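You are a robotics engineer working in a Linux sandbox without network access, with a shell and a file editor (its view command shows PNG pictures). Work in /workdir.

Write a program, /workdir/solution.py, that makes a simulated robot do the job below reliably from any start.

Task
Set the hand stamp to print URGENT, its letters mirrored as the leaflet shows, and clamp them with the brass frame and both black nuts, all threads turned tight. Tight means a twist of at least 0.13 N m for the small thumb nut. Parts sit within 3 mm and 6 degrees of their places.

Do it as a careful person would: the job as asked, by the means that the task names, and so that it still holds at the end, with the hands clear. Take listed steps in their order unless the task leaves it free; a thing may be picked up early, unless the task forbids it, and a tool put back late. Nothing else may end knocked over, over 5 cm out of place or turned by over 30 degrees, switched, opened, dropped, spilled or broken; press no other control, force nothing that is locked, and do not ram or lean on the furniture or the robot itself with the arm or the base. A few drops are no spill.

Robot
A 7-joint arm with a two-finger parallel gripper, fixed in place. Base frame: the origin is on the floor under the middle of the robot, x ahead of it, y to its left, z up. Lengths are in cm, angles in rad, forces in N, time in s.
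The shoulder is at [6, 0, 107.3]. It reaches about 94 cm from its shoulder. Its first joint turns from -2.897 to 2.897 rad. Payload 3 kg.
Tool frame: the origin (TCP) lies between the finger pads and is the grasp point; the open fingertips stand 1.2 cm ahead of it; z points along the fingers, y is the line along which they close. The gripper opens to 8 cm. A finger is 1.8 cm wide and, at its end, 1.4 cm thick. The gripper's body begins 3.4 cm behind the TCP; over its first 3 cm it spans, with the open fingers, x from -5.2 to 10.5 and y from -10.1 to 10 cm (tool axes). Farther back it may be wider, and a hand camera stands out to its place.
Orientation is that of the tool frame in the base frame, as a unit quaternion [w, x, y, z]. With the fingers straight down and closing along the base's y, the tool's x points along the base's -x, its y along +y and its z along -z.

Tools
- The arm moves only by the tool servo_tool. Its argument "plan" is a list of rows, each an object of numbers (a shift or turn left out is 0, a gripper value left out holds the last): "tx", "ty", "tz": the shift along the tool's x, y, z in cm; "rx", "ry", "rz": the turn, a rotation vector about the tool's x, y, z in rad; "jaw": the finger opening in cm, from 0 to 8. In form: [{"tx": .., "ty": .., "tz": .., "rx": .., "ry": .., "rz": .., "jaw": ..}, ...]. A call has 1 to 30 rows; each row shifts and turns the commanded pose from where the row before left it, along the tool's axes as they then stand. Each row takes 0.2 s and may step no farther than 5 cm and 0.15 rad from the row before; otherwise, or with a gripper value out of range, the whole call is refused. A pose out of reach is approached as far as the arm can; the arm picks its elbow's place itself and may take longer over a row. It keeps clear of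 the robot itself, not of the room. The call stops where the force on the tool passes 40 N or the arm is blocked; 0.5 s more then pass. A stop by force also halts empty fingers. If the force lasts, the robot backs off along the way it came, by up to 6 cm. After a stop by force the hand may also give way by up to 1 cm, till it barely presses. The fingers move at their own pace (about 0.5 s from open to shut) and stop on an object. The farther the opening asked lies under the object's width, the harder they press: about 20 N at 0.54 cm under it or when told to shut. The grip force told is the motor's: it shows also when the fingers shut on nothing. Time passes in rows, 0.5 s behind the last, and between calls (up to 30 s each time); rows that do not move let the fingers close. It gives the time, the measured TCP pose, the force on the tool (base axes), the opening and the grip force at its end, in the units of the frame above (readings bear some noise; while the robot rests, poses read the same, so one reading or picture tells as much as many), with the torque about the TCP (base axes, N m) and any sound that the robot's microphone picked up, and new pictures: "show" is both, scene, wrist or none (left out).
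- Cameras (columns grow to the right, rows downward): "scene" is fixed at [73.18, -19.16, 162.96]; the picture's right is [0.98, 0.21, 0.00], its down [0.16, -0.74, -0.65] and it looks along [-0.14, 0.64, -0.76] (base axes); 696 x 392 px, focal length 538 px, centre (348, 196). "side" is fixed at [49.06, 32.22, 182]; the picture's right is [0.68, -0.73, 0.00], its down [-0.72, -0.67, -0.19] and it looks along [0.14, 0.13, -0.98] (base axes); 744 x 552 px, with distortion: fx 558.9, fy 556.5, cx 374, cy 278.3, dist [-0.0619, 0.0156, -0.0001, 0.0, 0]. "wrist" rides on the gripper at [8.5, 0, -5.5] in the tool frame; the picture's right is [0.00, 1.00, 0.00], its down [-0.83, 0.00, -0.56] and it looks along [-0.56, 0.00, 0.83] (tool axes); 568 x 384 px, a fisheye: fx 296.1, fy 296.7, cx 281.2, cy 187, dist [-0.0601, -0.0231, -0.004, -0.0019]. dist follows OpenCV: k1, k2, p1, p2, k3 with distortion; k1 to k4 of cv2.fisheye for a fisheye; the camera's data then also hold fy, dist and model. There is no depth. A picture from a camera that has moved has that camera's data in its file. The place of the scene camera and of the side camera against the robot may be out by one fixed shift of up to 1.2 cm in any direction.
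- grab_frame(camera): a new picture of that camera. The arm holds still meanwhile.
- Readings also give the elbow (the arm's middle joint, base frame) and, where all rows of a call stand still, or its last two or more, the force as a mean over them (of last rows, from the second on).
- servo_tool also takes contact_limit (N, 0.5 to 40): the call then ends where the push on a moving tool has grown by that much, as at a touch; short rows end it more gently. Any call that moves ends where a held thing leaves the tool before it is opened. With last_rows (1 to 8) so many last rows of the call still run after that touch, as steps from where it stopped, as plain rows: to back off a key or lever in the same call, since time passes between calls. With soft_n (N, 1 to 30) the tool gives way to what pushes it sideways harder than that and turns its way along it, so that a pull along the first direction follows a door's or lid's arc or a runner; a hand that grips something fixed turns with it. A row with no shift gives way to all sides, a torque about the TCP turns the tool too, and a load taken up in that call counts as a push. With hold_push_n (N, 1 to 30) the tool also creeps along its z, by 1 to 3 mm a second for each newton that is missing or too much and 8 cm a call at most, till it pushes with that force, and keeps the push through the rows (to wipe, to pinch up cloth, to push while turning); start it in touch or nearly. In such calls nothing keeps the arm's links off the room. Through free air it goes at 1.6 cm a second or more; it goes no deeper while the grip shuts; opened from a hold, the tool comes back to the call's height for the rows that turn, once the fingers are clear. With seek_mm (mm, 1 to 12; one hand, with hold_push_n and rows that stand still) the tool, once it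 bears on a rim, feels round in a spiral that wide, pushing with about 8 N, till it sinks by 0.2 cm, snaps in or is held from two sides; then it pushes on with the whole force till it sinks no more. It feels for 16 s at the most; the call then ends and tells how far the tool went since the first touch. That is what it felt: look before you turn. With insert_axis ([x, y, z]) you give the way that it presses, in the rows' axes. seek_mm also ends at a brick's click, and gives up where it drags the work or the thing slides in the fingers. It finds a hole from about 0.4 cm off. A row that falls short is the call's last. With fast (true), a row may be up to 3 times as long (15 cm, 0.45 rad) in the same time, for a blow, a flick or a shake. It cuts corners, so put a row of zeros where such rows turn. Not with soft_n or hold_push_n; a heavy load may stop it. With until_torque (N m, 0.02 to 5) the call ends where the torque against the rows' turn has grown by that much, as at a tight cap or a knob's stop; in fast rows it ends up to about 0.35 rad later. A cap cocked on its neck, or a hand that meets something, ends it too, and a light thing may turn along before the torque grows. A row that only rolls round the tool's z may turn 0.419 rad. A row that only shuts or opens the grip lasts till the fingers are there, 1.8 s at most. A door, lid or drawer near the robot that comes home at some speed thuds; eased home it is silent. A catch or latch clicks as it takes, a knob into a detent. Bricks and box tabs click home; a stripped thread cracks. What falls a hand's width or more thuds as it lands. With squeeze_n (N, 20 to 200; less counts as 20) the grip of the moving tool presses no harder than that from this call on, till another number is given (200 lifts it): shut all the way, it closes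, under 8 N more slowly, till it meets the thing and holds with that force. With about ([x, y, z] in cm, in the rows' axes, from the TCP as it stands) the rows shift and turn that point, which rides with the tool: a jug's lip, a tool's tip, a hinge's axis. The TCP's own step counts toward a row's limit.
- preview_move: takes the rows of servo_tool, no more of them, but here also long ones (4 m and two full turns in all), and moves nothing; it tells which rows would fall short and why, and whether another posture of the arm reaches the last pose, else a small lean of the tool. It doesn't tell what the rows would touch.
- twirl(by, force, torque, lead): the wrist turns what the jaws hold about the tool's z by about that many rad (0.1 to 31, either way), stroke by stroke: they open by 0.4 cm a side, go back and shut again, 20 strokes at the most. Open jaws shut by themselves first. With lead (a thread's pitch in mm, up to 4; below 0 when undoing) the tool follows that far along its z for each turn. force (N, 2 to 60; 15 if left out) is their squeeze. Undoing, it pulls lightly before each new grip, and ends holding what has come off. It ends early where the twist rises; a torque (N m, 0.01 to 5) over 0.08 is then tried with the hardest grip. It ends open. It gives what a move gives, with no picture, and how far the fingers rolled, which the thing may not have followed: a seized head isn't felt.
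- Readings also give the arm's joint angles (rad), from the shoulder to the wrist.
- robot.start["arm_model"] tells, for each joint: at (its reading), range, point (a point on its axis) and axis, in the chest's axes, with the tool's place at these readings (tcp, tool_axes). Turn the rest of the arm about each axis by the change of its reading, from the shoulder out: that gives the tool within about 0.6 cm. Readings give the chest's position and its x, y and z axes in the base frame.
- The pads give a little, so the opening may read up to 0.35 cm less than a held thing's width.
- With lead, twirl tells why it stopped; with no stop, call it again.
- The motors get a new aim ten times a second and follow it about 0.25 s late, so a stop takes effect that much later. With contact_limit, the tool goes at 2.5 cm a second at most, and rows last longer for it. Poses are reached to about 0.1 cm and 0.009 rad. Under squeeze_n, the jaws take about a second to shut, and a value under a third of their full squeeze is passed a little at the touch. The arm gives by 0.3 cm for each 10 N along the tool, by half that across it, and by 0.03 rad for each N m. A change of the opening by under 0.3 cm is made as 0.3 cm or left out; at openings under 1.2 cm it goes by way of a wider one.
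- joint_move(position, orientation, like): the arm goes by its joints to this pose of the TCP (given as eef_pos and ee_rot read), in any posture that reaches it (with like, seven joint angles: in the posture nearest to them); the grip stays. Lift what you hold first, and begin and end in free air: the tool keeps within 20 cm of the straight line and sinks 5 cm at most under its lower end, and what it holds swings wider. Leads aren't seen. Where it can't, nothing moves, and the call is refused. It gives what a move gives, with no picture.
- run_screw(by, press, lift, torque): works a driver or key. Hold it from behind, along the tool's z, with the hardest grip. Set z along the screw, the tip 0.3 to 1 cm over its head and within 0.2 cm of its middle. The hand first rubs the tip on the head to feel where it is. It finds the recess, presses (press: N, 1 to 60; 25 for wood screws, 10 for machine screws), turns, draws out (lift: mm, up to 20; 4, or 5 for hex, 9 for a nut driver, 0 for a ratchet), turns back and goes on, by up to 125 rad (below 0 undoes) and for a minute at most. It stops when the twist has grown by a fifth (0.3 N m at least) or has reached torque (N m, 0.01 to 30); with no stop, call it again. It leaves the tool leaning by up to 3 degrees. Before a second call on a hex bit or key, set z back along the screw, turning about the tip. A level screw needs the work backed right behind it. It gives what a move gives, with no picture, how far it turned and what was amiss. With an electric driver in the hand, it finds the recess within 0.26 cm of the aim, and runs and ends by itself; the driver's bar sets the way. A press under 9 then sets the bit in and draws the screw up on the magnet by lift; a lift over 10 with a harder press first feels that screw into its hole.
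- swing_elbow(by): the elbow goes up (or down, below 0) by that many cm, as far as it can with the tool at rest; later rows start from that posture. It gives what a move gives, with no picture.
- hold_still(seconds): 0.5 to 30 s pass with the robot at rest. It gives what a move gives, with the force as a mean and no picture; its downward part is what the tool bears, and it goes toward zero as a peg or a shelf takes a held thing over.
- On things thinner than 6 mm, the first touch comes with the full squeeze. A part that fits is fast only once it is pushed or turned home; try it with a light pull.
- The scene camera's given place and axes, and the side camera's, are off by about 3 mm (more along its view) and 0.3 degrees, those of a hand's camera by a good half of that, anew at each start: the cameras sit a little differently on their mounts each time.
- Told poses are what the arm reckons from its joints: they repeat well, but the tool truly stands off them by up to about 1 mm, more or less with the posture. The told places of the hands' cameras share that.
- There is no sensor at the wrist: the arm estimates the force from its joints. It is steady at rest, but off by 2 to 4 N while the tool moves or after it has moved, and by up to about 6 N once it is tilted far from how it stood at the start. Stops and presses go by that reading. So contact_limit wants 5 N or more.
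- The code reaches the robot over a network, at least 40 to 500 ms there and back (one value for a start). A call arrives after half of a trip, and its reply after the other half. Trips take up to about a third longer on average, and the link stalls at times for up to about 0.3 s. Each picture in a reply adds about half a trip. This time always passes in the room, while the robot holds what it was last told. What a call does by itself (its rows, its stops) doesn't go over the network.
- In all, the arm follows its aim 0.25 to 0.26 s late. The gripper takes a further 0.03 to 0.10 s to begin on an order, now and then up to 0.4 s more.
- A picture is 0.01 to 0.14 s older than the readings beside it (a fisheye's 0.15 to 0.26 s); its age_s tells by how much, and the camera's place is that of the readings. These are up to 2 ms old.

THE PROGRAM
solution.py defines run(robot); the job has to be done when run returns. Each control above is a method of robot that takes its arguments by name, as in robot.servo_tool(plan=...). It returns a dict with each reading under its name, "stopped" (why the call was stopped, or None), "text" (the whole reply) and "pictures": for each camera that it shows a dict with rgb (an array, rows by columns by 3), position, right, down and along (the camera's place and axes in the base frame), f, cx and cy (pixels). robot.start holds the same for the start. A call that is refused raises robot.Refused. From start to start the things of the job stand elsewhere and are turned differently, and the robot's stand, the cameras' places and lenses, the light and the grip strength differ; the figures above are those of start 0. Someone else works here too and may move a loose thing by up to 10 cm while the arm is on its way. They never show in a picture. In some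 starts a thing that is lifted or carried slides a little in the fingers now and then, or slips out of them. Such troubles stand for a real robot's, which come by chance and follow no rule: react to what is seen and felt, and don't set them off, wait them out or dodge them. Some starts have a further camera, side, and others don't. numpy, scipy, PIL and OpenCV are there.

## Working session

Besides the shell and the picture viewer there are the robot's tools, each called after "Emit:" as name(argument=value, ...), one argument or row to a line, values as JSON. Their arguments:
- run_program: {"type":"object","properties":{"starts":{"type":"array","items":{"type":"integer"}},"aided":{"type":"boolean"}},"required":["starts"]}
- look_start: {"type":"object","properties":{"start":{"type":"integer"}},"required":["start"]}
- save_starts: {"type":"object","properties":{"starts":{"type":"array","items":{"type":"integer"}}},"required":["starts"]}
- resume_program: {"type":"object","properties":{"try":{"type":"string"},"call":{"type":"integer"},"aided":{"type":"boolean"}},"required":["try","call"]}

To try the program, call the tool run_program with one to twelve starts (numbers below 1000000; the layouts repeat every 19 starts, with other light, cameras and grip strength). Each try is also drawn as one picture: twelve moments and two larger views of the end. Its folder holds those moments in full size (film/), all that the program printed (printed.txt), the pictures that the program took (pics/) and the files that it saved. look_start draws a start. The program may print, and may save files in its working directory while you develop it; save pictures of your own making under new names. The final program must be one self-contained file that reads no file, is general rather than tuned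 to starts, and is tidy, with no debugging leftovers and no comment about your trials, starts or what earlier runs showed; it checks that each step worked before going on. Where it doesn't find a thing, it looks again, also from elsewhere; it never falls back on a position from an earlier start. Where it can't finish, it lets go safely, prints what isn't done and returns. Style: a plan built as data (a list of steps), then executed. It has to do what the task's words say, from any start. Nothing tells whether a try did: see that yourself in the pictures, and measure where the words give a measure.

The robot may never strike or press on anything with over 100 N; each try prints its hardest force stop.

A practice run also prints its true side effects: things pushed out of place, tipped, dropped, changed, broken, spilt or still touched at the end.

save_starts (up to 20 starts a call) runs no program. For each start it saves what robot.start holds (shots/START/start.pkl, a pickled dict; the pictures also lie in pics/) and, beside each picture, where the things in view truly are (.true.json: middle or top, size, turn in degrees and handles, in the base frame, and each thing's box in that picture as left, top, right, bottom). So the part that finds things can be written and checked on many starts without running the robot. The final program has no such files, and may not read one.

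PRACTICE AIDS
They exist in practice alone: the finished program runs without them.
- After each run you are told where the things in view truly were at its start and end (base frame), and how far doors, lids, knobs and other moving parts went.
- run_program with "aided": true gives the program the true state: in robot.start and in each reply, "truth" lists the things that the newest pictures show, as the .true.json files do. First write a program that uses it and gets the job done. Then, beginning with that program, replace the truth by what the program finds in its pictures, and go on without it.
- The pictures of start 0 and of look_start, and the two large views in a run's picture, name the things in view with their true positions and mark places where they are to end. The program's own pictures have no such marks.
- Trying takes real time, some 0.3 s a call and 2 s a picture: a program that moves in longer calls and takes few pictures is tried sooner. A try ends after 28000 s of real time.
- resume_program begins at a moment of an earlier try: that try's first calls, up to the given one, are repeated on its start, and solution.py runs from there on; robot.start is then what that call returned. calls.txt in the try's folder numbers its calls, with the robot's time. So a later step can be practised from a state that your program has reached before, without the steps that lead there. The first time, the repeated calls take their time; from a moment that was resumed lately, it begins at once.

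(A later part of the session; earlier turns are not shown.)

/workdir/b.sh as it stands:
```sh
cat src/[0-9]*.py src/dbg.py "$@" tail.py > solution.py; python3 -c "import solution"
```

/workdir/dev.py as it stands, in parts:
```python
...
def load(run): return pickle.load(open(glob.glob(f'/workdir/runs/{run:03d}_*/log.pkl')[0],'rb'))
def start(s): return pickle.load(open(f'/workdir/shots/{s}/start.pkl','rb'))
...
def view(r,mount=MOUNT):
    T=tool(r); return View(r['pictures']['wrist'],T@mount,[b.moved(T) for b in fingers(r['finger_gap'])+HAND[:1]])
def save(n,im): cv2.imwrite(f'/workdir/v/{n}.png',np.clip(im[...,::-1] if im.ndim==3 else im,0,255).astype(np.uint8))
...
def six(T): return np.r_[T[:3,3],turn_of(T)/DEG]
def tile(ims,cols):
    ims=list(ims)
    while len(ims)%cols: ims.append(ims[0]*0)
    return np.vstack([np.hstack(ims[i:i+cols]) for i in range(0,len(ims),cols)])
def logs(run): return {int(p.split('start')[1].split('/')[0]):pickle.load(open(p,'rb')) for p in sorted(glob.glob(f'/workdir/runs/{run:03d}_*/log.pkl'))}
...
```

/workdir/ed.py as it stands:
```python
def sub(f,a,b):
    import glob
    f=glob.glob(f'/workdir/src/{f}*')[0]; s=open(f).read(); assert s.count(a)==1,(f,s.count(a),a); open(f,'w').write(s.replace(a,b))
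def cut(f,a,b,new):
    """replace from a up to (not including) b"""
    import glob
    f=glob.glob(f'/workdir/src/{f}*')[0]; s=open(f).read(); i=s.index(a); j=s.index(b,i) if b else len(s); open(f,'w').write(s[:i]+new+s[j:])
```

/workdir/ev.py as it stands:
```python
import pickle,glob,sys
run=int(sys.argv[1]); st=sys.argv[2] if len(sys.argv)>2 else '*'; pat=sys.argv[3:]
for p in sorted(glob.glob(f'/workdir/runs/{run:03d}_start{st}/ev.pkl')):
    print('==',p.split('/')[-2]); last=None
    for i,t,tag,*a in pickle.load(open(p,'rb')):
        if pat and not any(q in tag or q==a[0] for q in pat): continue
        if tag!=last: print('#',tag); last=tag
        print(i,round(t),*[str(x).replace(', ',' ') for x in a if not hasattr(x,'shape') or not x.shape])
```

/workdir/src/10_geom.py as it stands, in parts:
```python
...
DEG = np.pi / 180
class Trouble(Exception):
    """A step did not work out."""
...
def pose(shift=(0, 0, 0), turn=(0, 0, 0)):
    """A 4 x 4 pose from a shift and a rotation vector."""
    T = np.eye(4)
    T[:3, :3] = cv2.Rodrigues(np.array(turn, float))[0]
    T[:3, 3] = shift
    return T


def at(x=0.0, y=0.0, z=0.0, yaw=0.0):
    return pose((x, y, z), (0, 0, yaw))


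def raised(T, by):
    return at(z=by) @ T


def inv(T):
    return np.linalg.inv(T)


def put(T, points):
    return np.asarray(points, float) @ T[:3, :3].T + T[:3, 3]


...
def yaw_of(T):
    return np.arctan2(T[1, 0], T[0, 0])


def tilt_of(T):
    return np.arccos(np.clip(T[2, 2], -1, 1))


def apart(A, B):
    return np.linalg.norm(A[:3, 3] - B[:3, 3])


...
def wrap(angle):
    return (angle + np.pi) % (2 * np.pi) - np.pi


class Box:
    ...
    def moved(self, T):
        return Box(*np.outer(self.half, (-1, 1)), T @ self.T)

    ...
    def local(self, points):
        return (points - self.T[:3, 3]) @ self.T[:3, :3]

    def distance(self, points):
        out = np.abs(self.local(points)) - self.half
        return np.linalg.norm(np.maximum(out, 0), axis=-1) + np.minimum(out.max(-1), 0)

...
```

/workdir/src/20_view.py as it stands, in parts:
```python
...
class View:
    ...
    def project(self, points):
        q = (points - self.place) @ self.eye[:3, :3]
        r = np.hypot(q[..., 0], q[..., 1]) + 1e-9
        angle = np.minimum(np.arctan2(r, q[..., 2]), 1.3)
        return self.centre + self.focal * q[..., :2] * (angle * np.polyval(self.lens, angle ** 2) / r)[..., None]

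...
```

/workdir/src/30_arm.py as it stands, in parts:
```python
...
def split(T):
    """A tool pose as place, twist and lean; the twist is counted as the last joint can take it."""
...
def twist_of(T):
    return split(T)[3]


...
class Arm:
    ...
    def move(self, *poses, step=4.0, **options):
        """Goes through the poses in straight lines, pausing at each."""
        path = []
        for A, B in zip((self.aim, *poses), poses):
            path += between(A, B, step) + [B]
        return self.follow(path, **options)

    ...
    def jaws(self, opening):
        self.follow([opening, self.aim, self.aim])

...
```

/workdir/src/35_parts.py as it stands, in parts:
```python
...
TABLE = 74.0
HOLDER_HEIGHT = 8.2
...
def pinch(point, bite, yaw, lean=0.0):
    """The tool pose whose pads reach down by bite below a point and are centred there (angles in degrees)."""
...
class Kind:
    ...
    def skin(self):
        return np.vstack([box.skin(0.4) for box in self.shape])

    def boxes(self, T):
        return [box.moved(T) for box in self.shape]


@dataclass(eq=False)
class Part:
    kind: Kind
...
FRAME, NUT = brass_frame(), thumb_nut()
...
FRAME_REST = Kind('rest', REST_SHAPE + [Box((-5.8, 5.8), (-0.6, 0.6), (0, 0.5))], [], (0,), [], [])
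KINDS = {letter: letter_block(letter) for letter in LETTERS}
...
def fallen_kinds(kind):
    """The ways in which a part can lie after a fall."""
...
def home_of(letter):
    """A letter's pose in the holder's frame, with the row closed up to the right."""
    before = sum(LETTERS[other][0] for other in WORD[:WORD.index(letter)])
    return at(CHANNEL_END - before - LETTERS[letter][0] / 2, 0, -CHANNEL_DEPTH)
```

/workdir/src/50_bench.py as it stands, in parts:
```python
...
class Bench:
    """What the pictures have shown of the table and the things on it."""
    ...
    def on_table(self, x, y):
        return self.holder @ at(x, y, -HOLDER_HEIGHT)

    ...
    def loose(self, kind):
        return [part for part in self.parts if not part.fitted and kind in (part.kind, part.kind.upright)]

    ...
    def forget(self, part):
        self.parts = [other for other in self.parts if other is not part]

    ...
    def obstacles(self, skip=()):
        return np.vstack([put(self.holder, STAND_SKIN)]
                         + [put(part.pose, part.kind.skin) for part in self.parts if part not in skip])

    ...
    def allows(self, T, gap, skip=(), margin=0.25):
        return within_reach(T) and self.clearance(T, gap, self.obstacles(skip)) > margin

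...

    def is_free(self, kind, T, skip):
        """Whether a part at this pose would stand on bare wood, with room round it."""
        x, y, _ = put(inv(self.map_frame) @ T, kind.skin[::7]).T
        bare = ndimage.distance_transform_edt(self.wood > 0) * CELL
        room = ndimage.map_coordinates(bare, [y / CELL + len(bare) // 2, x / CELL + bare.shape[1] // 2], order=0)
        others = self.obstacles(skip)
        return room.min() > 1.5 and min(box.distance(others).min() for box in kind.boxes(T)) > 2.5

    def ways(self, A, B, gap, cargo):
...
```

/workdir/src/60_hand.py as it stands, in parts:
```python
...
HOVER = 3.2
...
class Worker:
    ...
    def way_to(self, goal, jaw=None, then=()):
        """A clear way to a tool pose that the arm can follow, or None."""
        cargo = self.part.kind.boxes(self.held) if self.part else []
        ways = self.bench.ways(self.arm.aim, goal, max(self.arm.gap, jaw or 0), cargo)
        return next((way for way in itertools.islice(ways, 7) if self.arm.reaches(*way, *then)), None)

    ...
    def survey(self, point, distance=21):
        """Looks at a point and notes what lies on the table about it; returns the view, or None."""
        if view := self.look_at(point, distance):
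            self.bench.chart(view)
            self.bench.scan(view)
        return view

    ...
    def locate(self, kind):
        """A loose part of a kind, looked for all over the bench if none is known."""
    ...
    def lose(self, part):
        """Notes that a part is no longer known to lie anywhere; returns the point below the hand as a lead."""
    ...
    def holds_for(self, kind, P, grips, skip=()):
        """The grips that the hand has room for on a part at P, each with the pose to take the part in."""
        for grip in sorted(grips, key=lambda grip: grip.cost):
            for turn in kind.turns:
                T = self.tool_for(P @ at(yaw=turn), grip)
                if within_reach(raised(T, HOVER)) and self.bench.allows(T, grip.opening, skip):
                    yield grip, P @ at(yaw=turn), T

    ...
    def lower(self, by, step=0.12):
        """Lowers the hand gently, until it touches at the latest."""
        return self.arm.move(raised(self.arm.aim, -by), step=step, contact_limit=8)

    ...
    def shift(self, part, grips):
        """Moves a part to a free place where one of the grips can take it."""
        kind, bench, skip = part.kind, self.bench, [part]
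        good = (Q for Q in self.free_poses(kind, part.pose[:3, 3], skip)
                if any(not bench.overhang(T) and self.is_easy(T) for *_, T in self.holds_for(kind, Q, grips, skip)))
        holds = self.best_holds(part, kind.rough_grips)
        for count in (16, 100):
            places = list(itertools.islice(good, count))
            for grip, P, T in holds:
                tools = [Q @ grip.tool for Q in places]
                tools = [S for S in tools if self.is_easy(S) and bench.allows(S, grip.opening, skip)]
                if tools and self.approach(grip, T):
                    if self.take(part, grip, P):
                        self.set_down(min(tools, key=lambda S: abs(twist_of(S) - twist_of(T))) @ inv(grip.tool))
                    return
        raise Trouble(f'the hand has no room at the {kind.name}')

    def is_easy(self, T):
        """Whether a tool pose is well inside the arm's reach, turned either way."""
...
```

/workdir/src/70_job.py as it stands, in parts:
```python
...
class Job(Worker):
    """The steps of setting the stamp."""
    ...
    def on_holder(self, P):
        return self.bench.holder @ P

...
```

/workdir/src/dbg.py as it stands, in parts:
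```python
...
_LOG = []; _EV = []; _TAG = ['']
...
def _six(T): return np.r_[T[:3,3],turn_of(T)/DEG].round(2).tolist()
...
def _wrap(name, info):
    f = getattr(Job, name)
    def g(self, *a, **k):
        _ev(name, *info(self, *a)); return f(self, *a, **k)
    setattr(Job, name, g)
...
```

View /workdir/v/a.png

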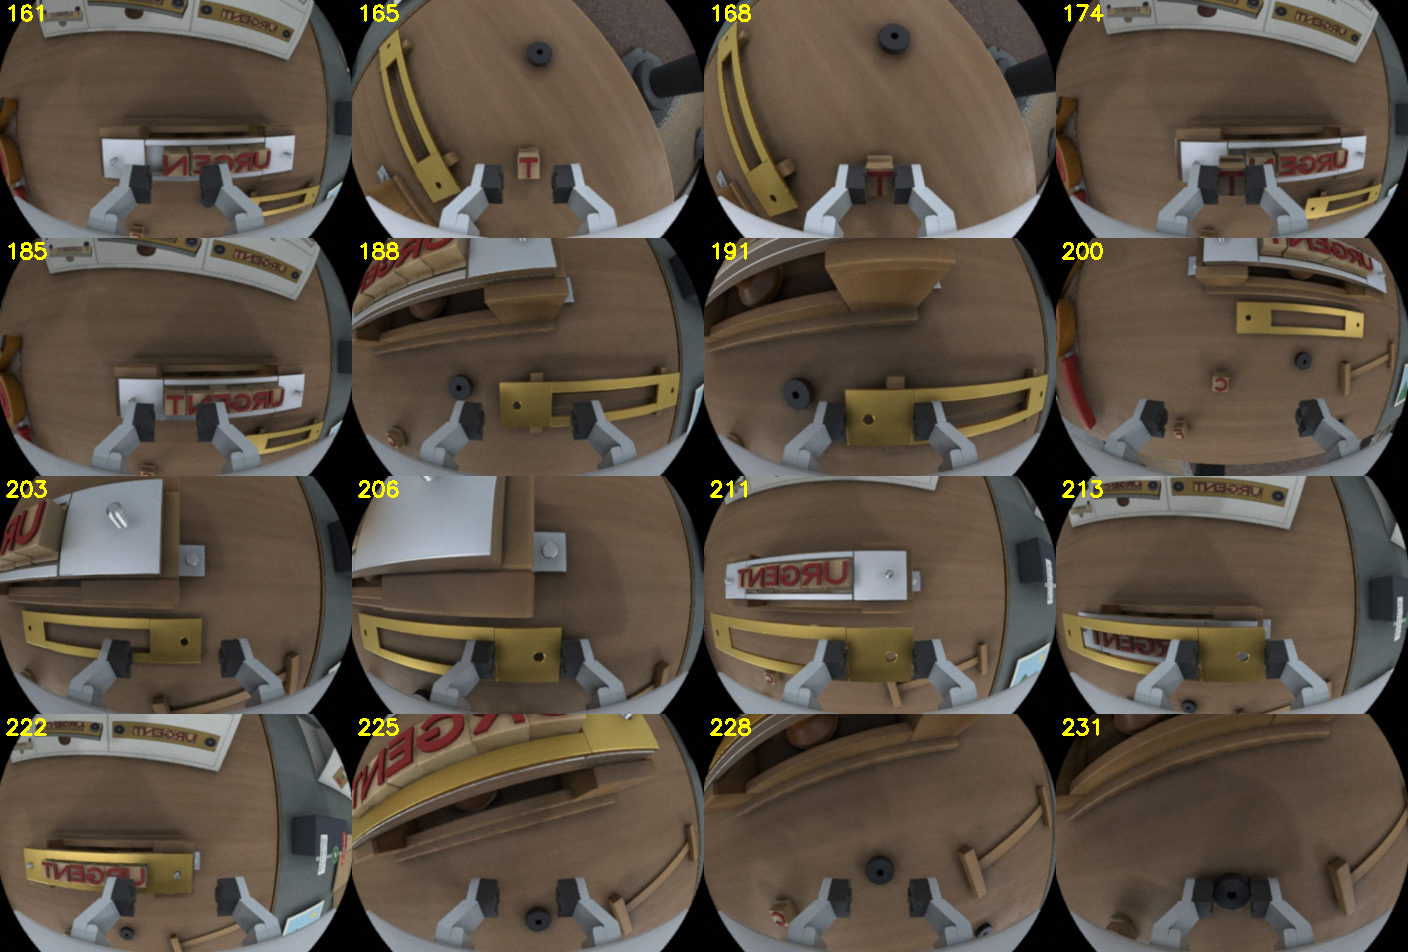

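```bash
cd /workdir && python3 - <<'EOF'
from dev import *
import os
for p in sorted(glob.glob('runs/0[3-6]*_start*/ev.pkl')):
    E=pickle.load(open(p,'rb'))
    pend=None
    for i,t,tag,*a in E:
        if a[0]=='TROUBLE' and 'left the' in a[1]: pend=(tag,a[1][:18])
        elif a[0]=='take' and pend:
            print(p[5:-7],pend[0][-14:],a[1],a[3][:3]); pend=None
        elif a[0]=='TROUBLE' and 'no room' in a[1]: print(p[5:-7],'NOROOM',a[1])
EOF
```

```text
032_start61 t the letter U U on its side [-16.56, -14.83, -8.2]
032_start61 t the letter G G [-11.29, -12.83, -8.2]
032_start61 n the left nut nut [-7.98, -0.03, 0.68]
032_start61 n the left nut nut [-7.97, 0.03, 0.4]
032_start64 NOROOM the hand has no room at the frame
032_start64 NOROOM the hand has no room at the frame
032_start64 NOROOM the hand has no room at the frame
032_start64 NOROOM the hand has no room at the frame
032_start64 NOROOM the hand has no room at the frame
033_start58 NOROOM the hand has no room at the frame
033_start58 NOROOM the hand has no room at the frame
033_start74 t the letter U U on its back [1.08, -6.17, -8.2]
033_start74  the right nut nut [18.46, -24.33, -8.2]
034_start59 NOROOM the hand has no room at the nut
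034_start59 NOROOM the hand has no room at the nut
034_start59 NOROOM the hand has no room at the nut
034_start59 NOROOM the hand has no room at the nut
034_start59 NOROOM the hand has no room at the nut
036_start66 n the left nut nut [-8.0, -17.35, -8.2]
036_start68 n the left nut nut [-1.88, -21.07, -8.2]
036_start68 n the left nut nut [-8.1, -17.12, -8.2]
037_start71 NOROOM the hand has no room at the frame
037_start73 t the letter U U [2.72, -17.66, -8.2]
037_start73 t the letter E E on its side [24.01, -24.6, -8.2]
037_start75 t the letter N N [-13.31, -16.99, -8.2]
037_start89 t the letter E E on its side [0.6, -17.83, -8.2]
039_start71 he brass frame frame [10.04, -12.87, -6.76]
039_start71 he brass frame frame [10.04, -13.05, -6.82]
040_start71 t the letter R R [-22.81, -10.56, -8.2]
040_start71  the right nut nut [-6.29, -23.6, -8.2]
040_start71  the right nut nut [20.13, -22.96, -8.2]
040_start86  the right nut nut [13.28, -27.77, -8.2]
040_start86 n the left nut nut [-3.09, -15.51, -8.2]
053_start60 NOROOM the hand has no room at the T on its back
053_start60 NOROOM the hand has no room at the T on its back
053_start60 NOROOM the hand has no room at the T on its back
053_start60 NOROOM the hand has no room at the T on its back
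053_start60 NOROOM the hand has no room at the T on its back
053_start60 NOROOM the hand has no room at the T on its back
056_start105 t the letter R R [1.73, -24.74, -8.2]
056_start105 t the letter N N [-3.16, -8.63, -8.2]
061_start124 t the letter N N [-3.51, -9.19, -8.2]
061_start127 t the letter N N on its face [-1.11, -17.2, -8.2]
```

```bash
cd /workdir && cat > mc.py <<'EOF'
from dev import *
import sys
class FakeArm:
    def __init__(s,aim): s.aim=s.pose=aim; s.gap=8
def restore(s):
    job=Job.__new__(Job); job.spoilt=[]; job.part=None; job.arm=FakeArm(s['aim'])
    job.mount = s['mount']; b = job.bench = Bench(s['frame'] @ at(0, 6, HOLDER_HEIGHT)); b.holder = s['holder']
    b.wood, b.paper, b.clutter = s['wood'] * 1.0, s['paper'] * 1.0, s['clutter'] * 1.0; b.leaflet.T, b.leaflet.half = s['leaflet']
    K = [NUT, FRAME, FRAME_REST, *KINDS.values()]; K += [f for k in K if k is not FRAME_REST for f in fallen_kinds(k)]
    b.parts = [Part({k.name: k for k in K}[n], *r) for n, *r in s['parts']]
    return job
def states():
    seen={}
    for p in sorted(glob.glob('runs/0[3-6]*_start*/st.pkl')):
        s=int(p.split('start')[1].split('/')[0]); S=pickle.load(open(p,'rb'))
        if len(S)>14: seen[s%19]=S
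    return seen
def scenario(rng,ST):
    while True:
        lay=rng.choice(list(ST)); S=[s for s in ST[lay] if s[0].startswith(('set the letter','set on'))]
        name,_,s=S[rng.integers(len(S))]
        job=restore(s); b=job.bench
        kind=NUT if 'nut' in name else KINDS[name[-1]]
        if b.loose(kind): b.forget(b.loose(kind)[0])
        ks=[kind]+fallen_kinds(kind); k=ks[rng.choice(len(ks),p=[.9,.1] if kind is NUT else [.4,.35,.15,.1])]
        T=b.on_table(rng.uniform(-16,16),rng.uniform(-22,-3.5))@at(yaw=rng.uniform(0,7))
        obs=b.obstacles()
        if min(box.distance(obs).min() for box in k.boxes(T))<0.02: continue
        part=Part(k,T); b.parts.append(part)
        return lay,name,job,part
def first(g): return next(iter(g),None)
if __name__=='__main__':
    ST=states(); print(sorted(ST)); rng=np.random.default_rng(0); bad=[]
    N=int(sys.argv[1])
    for n in range(N):
        lay,name,job,part=scenario(rng,ST); k=part.kind; b=job.bench
        if first(job.holds_for(k,part.pose,k.grips,[part])) or first(job.holds_for(k,part.pose,k.rough_grips,[part])): continue
        near=[p for p in b.parts if p is not part and not p.fitted and apart(p.pose,part.pose)<(13 if p.kind in(FRAME,FRAME_REST) else 6)]
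        free=[p.kind.name for p in near if first(job.holds_for(k,part.pose,k.rough_grips,[part,p]))]
        alone=bool(first(job.holds_for(k,part.pose,k.rough_grips,[part]+near)))
        print(n,lay,k.name,six(b.local(part.pose))[[0,1,5]].round(1),'near',[p.kind.name for p in near],'freed by',free,'alone',alone); bad.append(n)
    print(len(bad),N)
EOF
time python3 mc.py 500
```

```text
[0, 1, 2, 3, 4, 7, 9, 10, 13, 17]
2 17 G on its side [ 12.500  -4.700 143.500] near [] freed by [] alone False
9 13 T on its face [  -1.900   -4.300 -159.500] near [] freed by [] alone False
10 10 E on its side [  15.800   -4.400 -175.500] near ['frame', 'rest'] freed by [] alone False
19 9 E on its back [  4.000  -4.300 148.200] near ['frame', 'rest'] freed by [] alone False
53 13 nut [  6.100  -5.100 -30.000] near ['rest'] freed by ['rest'] alone True
73 4 nut [ 10.600 -17.200  61.100] near ['rest'] freed by ['rest'] alone True
84 7 E on its side [ -5.900  -5.500 106.600] near ['N'] freed by ['N'] alone True
99 0 nut [ 10.600 -12.300  23.600] near ['rest'] freed by ['rest'] alone True
109 3 U [ -5.500 -11.400 -98.100] near ['E', 'C'] freed by ['E', 'C'] alone True
119 1 T on its side [   5.800   -6.400 -128.500] near ['frame', 'rest'] freed by ['frame'] alone True
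158 13 G on its side [15.600 -9.000  3.600] near ['frame', 'rest'] freed by ['frame', 'rest'] alone True
167 1 E [-4.900 -4.300 65.600] near [] freed by [] alone False
187 10 U on its side [  7.000  -4.900 -20.200] near [] freed by [] alone False
193 10 N on its face [12.500 -4.500 73.300] near ['frame', 'rest'] freed by [] alone False
196 17 nut [ -5.300  -4.800 130.100] near [] freed by [] alone False
219 0 nut [ -5.500  -4.700 -14.900] near [] freed by [] alone False
231 7 U on its back [-5.700 -4.400 34.900] near ['N'] freed by [] alone False
235 0 R [  3.400  -9.600 128.700] near ['nut', 'frame', 'rest'] freed by ['frame'] alone True
242 7 T on its side [ 11.200 -14.000 136.500] near ['frame', 'rest'] freed by ['frame'] alone True
243 10 nut [ 15.000 -18.700 134.100] near ['rest', 'E'] freed by ['rest', 'E'] alone True
307 3 U on its face [-1.400 -6.300 67.300] near [] freed by [] alone False
346 17 nut [  5.600  -4.400 -36.000] near [] freed by [] alone False
363 10 G [ -6.800  -4.200 173.700] near [] freed by [] alone False
403 4 N on its back [ 5.100 -5.500 41.500] near ['frame', 'rest'] freed by ['frame'] alone True
407 2 G on its side [  9.400  -4.800 -79.700] near [] freed by [] alone False
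484 0 E [-8.200 -4.500  4.600] near [] freed by [] alone False
494 10 E on its side [ 14.600  -7.100 179.500] near ['frame', 'rest'] freed by ['frame'] alone True
27 500
real	0m47.669s
user	0m47.586s
sys	0m0.180s
```

```bash
cd /workdir && rm -rf src_bak6 && cp -r src src_bak6 && cat > /tmp/x.py <<'EOF'
from ed import *
sub('35','''    def boxes(self, T):
        return [box.moved(T) for box in self.shape]
''','''    def boxes(self, T):
        return [box.moved(T) for box in self.shape]

    def distance(self, T, points):
        return min(box.distance(points).min() for box in self.boxes(T))
''')
sub('50','def is_free(self, kind, T, skip):','def is_free(self, kind, T, skip, margin=2.5):')
sub('50','''        others = self.obstacles(skip)
        return room.min() > 1.5 and min(box.distance(others).min() for box in kind.boxes(T)) > 2.5
''','''        return room.min() > margin - 1 and kind.distance(T, self.obstacles(skip)) > margin
''')
sub('60','''                    return
        raise Trouble(f'the hand has no room at the {kind.name}')
''','''                    return
        self.drag(part)

    def drags_for(self, part):
        """Pairs of tool poses between which the shut fingertips can draw a part to where it can be gripped."""
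        kind, P, bench, skip = part.kind, part.pose, self.bench, [part]
        others, top = bench.obstacles(skip), put(P, (0, 0, kind.skin[:, 2].max()))
        least = min(0.3, kind.distance(P, others) - 0.1)
        yaws = yaw_of(bench.holder) / DEG + np.arange(0, 360, 15)
        for margin, length, heading in itertools.product((2.5, 1.2), (3, 5, 7), yaws[::2]):
            direction = at(yaw=heading * DEG)[:3, 0]
            lane = [at(*direction * far) for far in np.linspace(0, length, 8)]
            if (bench.is_free(kind, lane[-1] @ P, skip, margin)
                    and all(kind.distance(S @ P, others) > least for S in lane)
                    and any(self.holds_for(kind, lane[-1] @ P, kind.rough_grips, skip))):
                for lean, yaw in itertools.product((0, 20, 35, 50), yaws):
                    T = pinch(top + 0.5 * direction * (lean > 0), 0.01, yaw, lean)
                    if all(bench.allows(S @ T, 0, skip, 0.15) for S in lane):
                        yield T, lane[-1] @ T

    def drag(self, part):
        """Draws a part that is hemmed in over the table, with the shut fingertips on its top."""
        if part.kind is not FRAME and part.pose[2, 3] < TABLE + 0.5:
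            self.arm.jaws(0)
            for T, end in itertools.islice(self.drags_for(part), 12):
                if way := self.way_to(raised(T, HOVER), then=[T, end]):
                    self.move(*way, raised(T, 0.9))
                    self.lose(part)
                    self.lower(1.4)
                    pressed = raised(self.arm.aim, -0.12)
                    self.move(pressed, end @ inv(T) @ pressed, step=0.4)
                    self.move(raised(self.arm.aim, HOVER), step=0.9)
                    self.lose(part)
                    return
        raise Trouble(f'the hand has no room at the {part.kind.name}')
''')
EOF
python3 -c "exec(open('/tmp/x.py').read())" && cat > mc2.py <<'EOF'
from mc import *
import time
ST=states(); rng=np.random.default_rng(0); bad=[2,9,10,19,53,73,84,99,109,119,158,167,187,193,196,219,231,235,242,243,307,346,363,403,407,484,494]
for n in range(500):
    lay,name,job,part=scenario(rng,ST); k=part.kind; b=job.bench
    if n not in bad: continue
    t=time.time(); d=first(job.drags_for(part))
    print(n,lay,k.name,six(b.local(part.pose))[[0,1,5]].round(1),None if d is None else (round(180-tilt_of(d[0])/DEG),round(wrap(twist_of(d[0])-yaw_of(b.holder))/DEG),(b.local(d[1])-b.local(d[0]))[:2,3].round(1).tolist()),round(time.time()-t,1))
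EOF
python3 mc2.py
```

```text
2 17 G on its side [ 12.500  -4.700 143.500] (35, -90, [3.0, 0.0]) 0.1
9 13 T on its face [  -1.900   -4.300 -159.500] (35, -90, [-1.5, -2.6]) 0.3
10 10 E on its side [  15.800   -4.400 -175.500] (50, -105, [6.1, -3.5]) 0.9
19 9 E on its back [  4.000  -4.300 148.200] (35, -90, [-1.5, -2.6]) 0.3
53 13 nut [  6.100  -5.100 -30.000] (35, -90, [-4.3, -2.5]) 0.4
73 4 nut [ 10.600 -17.200  61.100] (0, 0, [-2.6, -1.5]) 0.0
84 7 E on its side [ -5.900  -5.500 106.600] (35, -120, [-2.6, -1.5]) 0.3
99 0 nut [ 10.600 -12.300  23.600] (0, 45, [-0.0, -3.0]) 0.0
109 3 U [ -5.500 -11.400 -98.100] (20, -120, [-2.5, 4.3]) 0.3
119 1 T on its side [   5.800   -6.400 -128.500] (35, -105, [-3.0, 0.0]) 1.4
158 13 G on its side [15.600 -9.000  3.600] (0, 0, [1.5, 2.6]) 0.0
167 1 E [-4.900 -4.300 65.600] (20, -90, [-1.5, -2.6]) 0.2
187 10 U on its side [  7.000  -4.900 -20.200] (35, -90, [-4.3, -2.5]) 0.1
193 10 N on its face [12.500 -4.500 73.300] (35, -90, [-1.5, -2.6]) 0.1
196 17 nut [ -5.300  -4.800 130.100] (35, -105, [-1.5, -2.6]) 0.2
219 0 nut [ -5.500  -4.700 -14.900] (35, -105, [-1.5, -2.6]) 0.2
231 7 U on its back [-5.700 -4.400 34.900] (35, -105, [-4.3, -2.5]) 0.2
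235 0 R [  3.400  -9.600 128.700] (0, 75, [-1.5, -2.6]) 0.2
242 7 T on its side [ 11.200 -14.000 136.500] (0, 105, [0.0, -3.0]) 0.1
243 10 nut [ 15.000 -18.700 134.100] (0, 0, [-2.6, -1.5]) 0.0
307 3 U on its face [-1.400 -6.300 67.300] (20, -90, [2.6, -1.5]) 0.3
346 17 nut [  5.600  -4.400 -36.000] (35, -90, [-1.5, -2.6]) 0.1
363 10 G [ -6.800  -4.200 173.700] (35, -90, [-1.5, -2.6]) 0.1
403 4 N on its back [ 5.100 -5.500 41.500] (35, -105, [2.6, -1.5]) 0.3
407 2 G on its side [  9.400  -4.800 -79.700] (35, -45, [-1.5, -2.6]) 0.3
484 0 E [-8.200 -4.500  4.600] (35, -105, [-1.5, -2.6]) 0.1
494 10 E on its side [ 14.600  -7.100 179.500] (35, -105, [3.0, 0.0]) 0.1
```

```bash
cd /workdir && cat > /tmp/x.py <<'EOF'
from ed import *
sub('60','''                    self.move(raised(self.arm.aim, HOVER), step=0.9)
                    self.lose(part)
                    return
''','''                    self.move(raised(self.arm.aim, HOVER), step=0.9)
                    return
''')
EOF
python3 -c "exec(open('/tmp/x.py').read())" && cat > xm.py <<'EOF'

def _tr(job, P):
    th = [t for t in job.arm.reply.get('truth', []) if 'centre' in t and ('letter' in t['name'] or 'nut' in t['name'])]
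    t = min(th, key=lambda t: np.linalg.norm(np.array(t['centre'])[:2] - P[:2])); return t['name'], t['centre'], t['yaw'], t.get('tilt')
def try_drag(job, kind, lean):
    part = job.locate(kind); job.survey(part.pose[:3, 3], 17); part = job.locate(kind)
    a = _tr(job, part.pose[:3, 3]); df = Job.drags_for; got = []
    def only(self, p):
        global pinch
        p0 = pinch; pinch = lambda pt, b, y, l: p0(pt, b, y, lean if l or not lean else 90)
        try: L = list(itertools.islice(df(self, p), 12))
        finally: pinch = p0
        got.extend(L); return iter(L)
    Job.drags_for = only; n = len(_LOG)
    try: job.drag(part)
    finally: Job.drags_for = df
    for _, r in _LOG[n:][-4:]: print('    ', r['eef_pos'], r['ft_force'], (r['stopped'] or '')[:30])
    job.survey(job.arm.pose[:3, 3] * (1, 1, 0) + (0, 0, TABLE), 17)
    print(lean, round(180 - tilt_of(got[0][0]) / DEG), a, '->', _tr(job, part.pose[:3, 3] + (got[0][1] - got[0][0])[:3, 3]), (got[0][1] - got[0][0])[:2, 3].round(1))
PLAN = PLAN[:3] + [('drag', try_drag, k, l) for k, l in ((KINDS['U'], 35), (KINDS['E'], 0), (KINDS['T'], 35), (NUT, 35), (KINDS['G'], 20), (NUT, 0), (KINDS['N'], 50))]
ATTEMPTS = 1
EOF
sh b.sh xm.py
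```

```text
(no output)
```

Emit:
run_program(
  starts=[11],
  aided=true,
)

```text
start 11: the program ran to its end; ended at 183 s after 160 calls; force stops 0; side effects: none; picture: runs/063_start11/film.png
truly, at the start (base frame, cm): letter u block middle [50.4, 16.3, 75.2], turned 124.0 degrees; letter r block middle [49.8, 41.1, 75.2], turned 80.0 degrees; letter g block middle [59.9, 2.3, 75.2], turned -99.0 degrees; letter e block middle [39.0, 41.4, 75.2], turned 108.0 degrees; letter n block middle [39.9, 18.0, 75.2], turned -120.0 degrees; letter t block middle [62.9, 5.5, 75.2], turned 95.0 degrees; brass frame middle [56.5, 21.3, 75.6], turned -59.0 degrees; small thumb nut middle [46.9, 18.3, 74.5], turned -58.0 degrees; small thumb nut middle [62.2, 26.5, 74.5], turned -47.0 degrees; letter f block middle [37.3, 31.3, 75.2], turned -39.0 degrees; frame rest middle [56.5, 21.3, 74.7], turned -59.0 degrees; letter c block middle [46.7, 32.5, 75.2], turned -49.0 degrees
truly, at the end (base frame, cm): letter u block middle [51.6, 14.8, 74.9], turned -54.0 degrees; letter r block middle [49.8, 41.1, 75.2], turned 80.0 degrees; letter g block middle [59.9, 2.3, 75.2], turned -99.0 degrees; letter e block middle [40.5, 39.9, 75.2], turned 108.0 degrees; letter n block middle [39.9, 18.0, 75.2], turned -120.0 degrees; letter t block middle [65.2, 6.1, 75.2], turned 95.0 degrees; brass frame middle [56.5, 21.3, 75.6], turned -59.0 degrees; small thumb nut middle [46.9, 18.3, 74.5], turned -58.0 degrees; small thumb nut middle [65.5, 23.2, 74.5], turned -46.0 degrees; frame rest middle [56.5, 21.3, 74.7], turned -59.0 degrees; letter c block middle [46.7, 32.5, 75.2], turned -49.0 degrees; letter f block middle [37.3, 31.3, 75.2], turned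 -39.0 degrees; stamp holder middle [62.2, 36.1, 79.5], turned -45.0 degrees; sender label middle [85.2, 13.4, 80.5], turned 45.0 degrees; stamp leaflet middle [75.8, 49.6, 87.3], turned -59.0 degrees; postcard middle [76.4, -2.8, 75.4], turned -45.0 degrees
truly, parts that move: white carton right wall turns from 90 (shut) to 0 (open) degrees: 2 at the start, 2 to 2 on the way, 2 at the end; kraft envelope blank left flap turns from 180 (shut) to 0 (open) degrees: 21.1 at the start, 21.1 to 21.1 on the way, 21.1 at the end
     [50.79, 16.02, 78.78] [1.7, 0.5, -2.1] 
     [50.81, 16.04, 77.93] [0.7, 0.5, -1.9] stopped in row 11: the force o
     [52.87, 13.93, 77.68] [0.6, 2.2, -2.6] 
     [52.91, 13.93, 81.02] [0.8, 0.3, -3.6] 
35 35 ('letter u block', [50.4, 16.3, 75.2], 124.0, 0) -> ('letter u block', [51.6, 14.8, 74.9], -54.0, 90) [ 2.1 -2.1]
     [39.01, 41.39, 78.39] [0.0, 0.8, -1.6] 
     [39.03, 41.39, 77.63] [-0.2, 1.1, 0.1] stopped in row 11: the force o
     [41.12, 39.31, 77.65] [-0.3, 2.4, 0.8] 
     [41.19, 39.22, 80.73] [1.8, 0.8, -1.8] 
0 0 ('letter e block', [39.0, 41.4, 75.2], 108.0, 0) -> ('letter e block', [40.5, 39.9, 75.2], 108.0, 0) [ 2.1 -2.1]
     [63.44, 5.65, 78.75] [1.2, 0.7, -3.5] 
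     [63.45, 5.71, 77.94] [0.5, 0.9, -2.5] stopped in row 11: the force o
     [66.27, 6.49, 77.92] [-1.5, -2.1, -0.3] 
     [66.28, 6.47, 81.0] [0.6, 0.1, -5.0] 
35 35 ('letter t block', [62.9, 5.5, 75.2], 95.0, 0) -> ('letter t block', [65.2, 6.1, 75.2], 95.0, 0) [2.9 0.8]
     [62.58, 26.14, 77.45] [2.1, 0.1, -0.5] 
     [62.55, 26.15, 76.55] [3.3, 0.2, 1.3] stopped in row 11: the force o
     [66.12, 22.65, 76.55] [1.1, 2.6, 2.7] 
     [66.11, 22.65, 79.58] [4.1, -0.9, -2.1] 
35 35 ('small thumb nut', [62.2, 26.5, 74.5], -47.0, 0) -> ('small thumb nut', [65.5, 23.2, 74.5], -46.0, 0) [ 3.5 -3.5]
drag: the hand has no room at the G
Not done: drag, drag, drag
t 182.4 calls 58 cpu 23
```

```bash
cd /workdir && cat > /tmp/x.py <<'EOF'
from ed import *
sub('60','''                for lean, yaw in itertools.product((0, 20, 35, 50), yaws):
                    T = pinch(top + 0.5 * direction * (lean > 0), 0.01, yaw, lean)
''','''                for ahead, lean, yaw in itertools.product((0, 0.5), (0, 20, 35, 50), yaws):
                    T = pinch(top + ahead * direction, 0.01, yaw, lean)
''')
EOF
python3 -c "exec(open('/tmp/x.py').read())" && python3 mc2.py | awk '{print $NF, $0}' | cut -c1-100 | tail -28; tail -22 runs/062_start201/calls.txt | tr '\n' ';'; cat > xn.py <<'EOF'

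def again(job):
    job.robot.start['pictures'] = {c: job.robot.grab_frame(camera=c)['pictures'][c] for c in ('scene', 'wrist')}
def inject(job):
    for l in 'URG': job.bench.parts.append(Part(KINDS[l], job.on_holder(at(-0.25 * (l == 'G')) @ home_of(l)), True))
    job.bench.leads[KINDS['E']] = np.array([62.8, 28.1, 74])
_wrap('drag', lambda s, p: (p.kind.name, _six(s.bench.local(p.pose))))
PLAN = [('again', again)] + PLAN[:2] + [('inject', inject), PLAN[2]] + PLAN[6:8]
EOF
sh b.sh xn.py
```

```text
0.1 2 17 G on its side [ 12.500  -4.700 143.500] (35, -90, [3.0, 0.0]) 0.1
0.4 9 13 T on its face [  -1.900   -4.300 -159.500] (50, -90, [-1.5, -2.6]) 0.4
0.3 10 10 E on its side [  15.800   -4.400 -175.500] (50, -105, [1.5, -2.6]) 0.3
0.3 19 9 E on its back [  4.000  -4.300 148.200] (50, -90, [-1.5, -2.6]) 0.3
0.4 53 13 nut [  6.100  -5.100 -30.000] (35, -90, [-4.3, -2.5]) 0.4
0.0 73 4 nut [ 10.600 -17.200  61.100] (0, 0, [-2.6, -1.5]) 0.0
0.3 84 7 E on its side [ -5.900  -5.500 106.600] (35, -105, [-2.6, -1.5]) 0.3
0.1 99 0 nut [ 10.600 -12.300  23.600] (0, 45, [-0.0, -3.0]) 0.1
0.3 109 3 U [ -5.500 -11.400 -98.100] (20, -135, [-2.5, 4.3]) 0.3
1.4 119 1 T on its side [   5.800   -6.400 -128.500] (35, -105, [-3.0, 0.0]) 1.4
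0.0 158 13 G on its side [15.600 -9.000  3.600] (0, 0, [1.5, 2.6]) 0.0
0.4 167 1 E [-4.900 -4.300 65.600] (20, -90, [-1.5, -2.6]) 0.4
0.1 187 10 U on its side [  7.000  -4.900 -20.200] (35, -90, [-4.3, -2.5]) 0.1
0.1 193 10 N on its face [12.500 -4.500 73.300] (35, -90, [-1.5, -2.6]) 0.1
0.2 196 17 nut [ -5.300  -4.800 130.100] (50, -75, [-1.5, -2.6]) 0.2
0.2 219 0 nut [ -5.500  -4.700 -14.900] (50, -75, [-1.5, -2.6]) 0.2
0.2 231 7 U on its back [-5.700 -4.400 34.900] (35, -90, [-4.3, -2.5]) 0.2
0.2 235 0 R [  3.400  -9.600 128.700] (0, 75, [-1.5, -2.6]) 0.2
0.1 242 7 T on its side [ 11.200 -14.000 136.500] (0, 105, [0.0, -3.0]) 0.1
0.0 243 10 nut [ 15.000 -18.700 134.100] (0, 0, [-2.6, -1.5]) 0.0
0.3 307 3 U on its face [-1.400 -6.300 67.300] (20, -90, [2.6, -1.5]) 0.3
0.1 346 17 nut [  5.600  -4.400 -36.000] (50, -90, [-1.5, -2.6]) 0.1
0.2 363 10 G [ -6.800  -4.200 173.700] (35, -90, [-1.5, -2.6]) 0.2
0.3 403 4 N on its back [ 5.100 -5.500 41.500] (35, -105, [2.6, -1.5]) 0.3
0.3 407 2 G on its side [  9.400  -4.800 -79.700] (50, -105, [-1.5, -2.6]) 0.3
0.1 484 0 E [-8.200 -4.500  4.600] (35, -90, [-1.5, -2.6]) 0.1
0.1 494 10 E on its side [ 14.600  -7.100 179.500] (35, -105, [3.0, 0.0]) 0.1
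98 188.0 s servo_tool;99 189.4 s servo_tool;100 191.4 s servo_tool;101 191.7 s preview_move;102 193.3 s servo_tool;103 194.3 s servo_tool;104 196.1 s preview_move;105 197.3 s servo_tool;106 198.3 s servo_tool;107 201.0 s preview_move;108 207.8 s servo_tool;109 209.6 s servo_tool;110 210.6 s servo_tool;111 211.4 s preview_move;112 214.7 s servo_tool;113 215.7 s servo_tool;114 222.4 s servo_tool;115 228.8 s servo_tool;116 235.2 s servo_tool;117 241.2 s servo_tool;118 247.1 s servo_tool;119 248.2 s servo_tool;
```

Emit:
resume_program(
  try="062_start201",
  call=119,
  aided=true,
)

```text
start 201: the program ran to its end; ended at 544 s after 294 calls; force stops 0; side effects: none; picture: runs/064_start201/film.png
truly, at the start (base frame, cm): letter u block middle [50.4, 16.3, 75.2], turned 124.0 degrees; letter r block middle [49.8, 41.1, 75.2], turned 80.0 degrees; letter g block middle [59.9, 2.3, 75.2], turned -99.0 degrees; letter e block middle [39.0, 41.4, 75.2], turned 108.0 degrees; letter n block middle [39.9, 18.0, 75.2], turned -120.0 degrees; letter t block middle [62.9, 5.5, 75.2], turned 95.0 degrees; brass frame middle [56.5, 21.3, 75.6], turned -59.0 degrees; small thumb nut middle [46.9, 18.3, 74.5], turned -58.0 degrees; small thumb nut middle [62.2, 26.5, 74.5], turned -47.0 degrees; red tape gun middle [30.1, 56.1, 76.9], turned 55.0 degrees; letter f block middle [37.3, 31.3, 75.2], turned -39.0 degrees; letter c block middle [46.7, 32.5, 75.2], turned -49.0 degrees; stamp holder middle [62.2, 36.1, 79.5], turned -45.0 degrees
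truly, at the end (base frame, cm): letter u block middle [65.4, 33.0, 82.6], turned -45.0 degrees; letter r block middle [64.2, 34.2, 82.6], turned -45.0 degrees; letter g block middle [62.9, 35.5, 82.6], turned -45.0 degrees; letter e block middle [61.6, 36.7, 82.6], turned -45.0 degrees; letter n block middle [60.3, 38.1, 82.6], turned -45.0 degrees; letter t block middle [62.9, 5.5, 75.2], turned 95.0 degrees; brass frame middle [56.5, 21.3, 75.6], turned -59.0 degrees; small thumb nut middle [46.9, 18.3, 74.5], turned -58.0 degrees; small thumb nut middle [62.5, 25.7, 74.5], turned -49.0 degrees; stamp holder middle [62.2, 36.1, 79.5], turned -45.0 degrees; stamp leaflet middle [75.8, 49.6, 87.3], turned -59.0 degrees; letter c block middle [46.7, 32.5, 75.2], turned -49.0 degrees; frame rest middle [56.5, 21.3, 74.7], turned -59.0 degrees; letter f block middle [37.3, 31.3, 75.2], turned -39.0 degrees; sender label middle [85.2, 13.4, 80.5], turned 45.0 degrees; red tape gun middle [30.1, 56.1, 76.9], turned 55.0 degrees
truly, parts that move: white carton right wall turns from 90 (shut) to 0 (open) degrees: 2 at the start, 2 to 2 on the way, 2 at the end; white carton right top flap turns from 90 (shut) to 0 (open) degrees: -0 at the start, -0 to -0 on the way, -0 at the end
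set the letter E: stopped in row 2: the force on the tool changed by as much as was asked; the commanded pose now lies on the row's line, as far along as the tool got
The stamp is set to URGENT and clamped.
t 544.1 calls 110 cpu 35
```

```bash
cd /workdir && python3 ev.py 64 201 | grep -v "refit\|preview\|fit_held\|find_placed" | cut -c1-190 | head -50
```

```text
== 064_start201
# find the stamp
# set the letter E
16 286 search E [6.0 -5.2 -8.2]
18 290 find_leaning [-0.17 0.16 0.2 3.8 1.91 -1.09] 0.46
18 290 find_leaning [0.0 -0.08 -0.13 -3.59 4.67 8.1] 0.43
18 290 find_leaning [-0.01 -0.08 -0.13 -3.61 4.55 8.06] 0.43
18 290 find_leaning [0.24 -0.77 -0.39 -17.13 -11.97 2.63] 0.41
18 290 find_leaning [0.05 0.01 0.1 1.06 -0.27 1.49] 0.55
18 290 find_leaning [-0.14 0.31 -0.24 5.75 7.53 1.56] 0.41
18 290 find_leaning [-0.25 0.28 -0.08 5.69 8.22 1.48] 0.4
18 290 find_leaning [-0.4 0.62 0.04 15.82 9.23 6.27] 0.32
18 290 find_leaning [-0.41 0.41 -0.12 13.12 9.13 9.61] 0.29
18 290 find_leaning [0.06 0.05 0.05 -3.13 -7.18 -33.95] 0.22
18 290 match 0.68 E on its side [62.41 27.13 74.0 0.0 0.0 -18.0]
18 290 match 0.51 E on its back [60.67 53.77 74.0 -0.0 -0.0 -90.0]
20 299 match 0.74 E on its side [62.47 27.21 74.0 0.0 0.0 -18.0]
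20 299 shift E on its side
20 299 drag E on its side [6.35 -6.03 -8.2 0.0 0.0 26.92]
23 310 stop stopped in row 5: the force on the tool changed by as much as was aske [62.55 27.15 78.21] [-0.7 -2.6 5.0] 0.13
25 316 search E [6.4 -6.0 -8.2]
27 320 match 0.45 E on its side [80.59 16.75 74.0 0.0 0.0 144.0]
27 320 match 0.41 E on its back [34.03 30.21 74.0 0.0 0.0 0.0]
27 320 match 0.8 E on its side [37.29 19.94 74.0 0.0 0.0 18.0]
27 320 match 0.45 E on its side [72.81 8.95 74.0 0.0 0.0 126.0]
27 320 match 0.75 E on its side [63.3 27.48 74.0 0.0 0.0 -36.0]
27 320 match 0.46 E on its back [66.85 3.24 74.0 0.0 0.0 126.0]
27 320 match 0.47 E on its side [69.51 5.69 74.0 0.0 0.0 126.0]
27 320 match 0.45 E on its side [65.73 1.68 74.0 0.0 0.0 126.0]
29 343 match 0.67 E on its face [63.14 27.76 74.0 0.0 0.0 60.0]
29 343 search E [15.0 -6.0 -8.2]
31 348 find_leaning [-0.27 -0.1 -0.31 6.37 2.89 -7.49] 0.44
31 348 find_leaning [0.15 0.09 -0.06 4.96 -1.46 9.51] 0.74
31 348 find_leaning [0.06 0.17 -0.08 -1.33 2.11 -3.87] 0.56
31 348 find_leaning [0.16 -0.16 0.04 -6.68 0.94 8.1] 0.65
31 348 find_leaning [-0.04 -0.13 0.16 -0.54 4.09 3.35] 0.25
31 348 find_leaning [-0.04 -0.0 0.03 0.52 0.78 2.58] 0.23
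31 348 find_leaning [-0.01 -0.1 -0.27 5.48 -2.24 -1.63] 0.56
31 348 find_leaning [0.06 -0.03 -0.2 5.73 -3.07 -1.43] 0.54
31 348 find_leaning [0.03 0.17 -0.17 11.62 -1.43 15.52] 0.63
31 348 find_leaning [0.06 0.17 -0.16 11.5 -1.88 14.56] 0.67
31 348 match 0.82 E on its side [63.4 27.86 74.0 0.0 0.0 -36.0]
31 348 match 0.52 E on its side [47.3 18.25 74.0 0.0 0.0 -36.0]
31 348 match 0.58 E on its side [62.11 -2.08 74.0 0.0 0.0 126.0]
31 348 match 0.41 E on its side [65.68 1.33 74.0 0.0 0.0 108.0]
31 348 match 0.54 E on its side [76.24 11.96 74.0 0.0 0.0 126.0]
31 348 match 0.43 E on its side [71.14 6.43 74.0 0.0 0.0 126.0]
31 348 match 0.41 E on its side [68.97 4.33 74.0 0.0 0.0 126.0]
31 348 match 0.44 E on its side [73.82 9.21 74.0 0.0 0.0 126.0]
31 348 match 0.46 E on its side [67.12 2.33 74.0 0.0 0.0 126.0]
```

```bash
cd /workdir && python3 ev.py 64 201 | grep -v "refit\|preview\|fit_held\|find_placed\|find_lean\|match 0.[45]" | cut -c1-170 | sed -n 4,50p; python3 - <<'EOF'
from dev import *
L=logs(64)[201]; last=None
for i,(t,r) in enumerate(L[:70]):
    for th in r.get('truth',[]):
        if 'letter e' in th['name'] and r.get('pictures'):
            c=(th['centre'],th['yaw'],th.get('tilt'))
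            if c!=last: print(i,c)
            last=c
ims=[]
for i in (18,20,27,29,31,33):
    r=L[i][1]
    if r.get('pictures'):
        v=view(r); uv=v.project(np.array([62.9,27.6,75.])).astype(int); im=v.rgb[max(0,uv[1]-50):uv[1]+50,max(0,uv[0]-50):uv[0]+50]
        ims.append(cv2.resize(np.float32(im),(400,400),interpolation=cv2.INTER_CUBIC))
save('a',tile(ims,3))
EOF
```

```text
16 286 search E [6.0 -5.2 -8.2]
18 290 match 0.68 E on its side [62.41 27.13 74.0 0.0 0.0 -18.0]
20 299 match 0.74 E on its side [62.47 27.21 74.0 0.0 0.0 -18.0]
20 299 shift E on its side
20 299 drag E on its side [6.35 -6.03 -8.2 0.0 0.0 26.92]
23 310 stop stopped in row 5: the force on the tool changed by as much as was aske [62.55 27.15 78.21] [-0.7 -2.6 5.0] 0.13
25 316 search E [6.4 -6.0 -8.2]
27 320 match 0.8 E on its side [37.29 19.94 74.0 0.0 0.0 18.0]
27 320 match 0.75 E on its side [63.3 27.48 74.0 0.0 0.0 -36.0]
29 343 match 0.67 E on its face [63.14 27.76 74.0 0.0 0.0 60.0]
29 343 search E [15.0 -6.0 -8.2]
31 348 match 0.82 E on its side [63.4 27.86 74.0 0.0 0.0 -36.0]
33 352 match 0.62 E on its side [63.43 27.64 74.0 0.0 0.0 -30.0]
35 356 search E [-0.0 0.0 0.0]
37 393 match 0.68 E on its side [63.58 27.66 74.0 0.0 0.0 -18.0]
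39 397 match 0.71 E on its side [63.38 27.55 74.0 0.0 0.0 -30.0]
39 397 shift E on its side
40 405 take E on its side grip x-0.0 yaw-90 lean40 skew[1.0 9.0 -15.0] [6.76 -5.15 -8.2 0.0 0.0 14.92]
44 411 set_down [12.0 -23.0 -8.2 0.0 -0.0 -30.0]
48 420 release [11.93 -23.02 -8.2 0.15 0.16 -30.13] [1.4 -1.0 1.6]
51 428 take E on its side grip x0.9 yaw-180 lean-25 skew0 [12.0 -23.0 -8.2 0.0 -0.0 -30.0]
53 432 stop stopped in row 2: the force on the tool changed by as much as was aske [54.78 10.4 76.41] [0.0 -1.2 3.9] 0.04
53 432 TROUBLE stopped in row 2: the force on the tool changed by as much as was asked; the com
54 434 search E [12.8 -23.5 -8.2]
56 438 match 0.92 E on its side [54.24 10.83 74.0 0.0 0.0 -72.0]
58 442 match 0.94 E on its side [54.3 10.91 74.0 0.0 0.0 -66.0]
59 446 take E on its side grip x0.9 yaw-180 lean-25 skew0 [12.07 -23.34 -8.2 0.0 0.0 -21.08]
64 454 set_down [12.0 -23.0 -7.07 -18.3 -68.31 -26.14]
68 463 stop stopped in row 6: the force on the tool changed by as much as was aske [54.15 12.76 77.17] [-0.1 1.6 2.3] -0.13
68 463 release [12.0 -22.91 -6.57 -18.42 -68.36 -26.04] [-0.1 1.6 2.3]
70 466 search E [10.7 -22.3 -8.2]
73 473 take E grip x-0.2 yaw0 lean-0 skew0 [10.73 -22.18 -8.2 0.0 0.0 149.38]
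74 474 take [0.05 -0.01 0.0 0.0 0.0 0.41] 1.0
87 502 release [-1.1 0.02 -0.77 -0.23 -0.14 -0.07] [-1.1 -0.5 1.5]
# set the letter N
91 511 take N grip x-0.0 yaw-180 lean-0 skew0 [-2.99 -28.44 -8.2 0.0 0.0 -74.69]
92 512 take [0.07 -0.01 0.0 0.0 0.0 0.13] 1.0
105 538 release [-2.81 0.07 -0.81 0.42 0.26 0.1] [0.0 -0.6 1.3]
2 ([62.8, 28.1, 75.3], 55.0, 98)
27 ([63.5, 27.8, 75.2], 48.0, 95)
46 ([54.7, 11.3, 78.5], 13.0, 91)
52 ([54.3, 10.9, 74.7], -69.0, 90)
63 ([54.0, 11.5, 74.8], -66.0, 94)
66 ([54.3, 12.2, 78.0], 105.0, 24)
```

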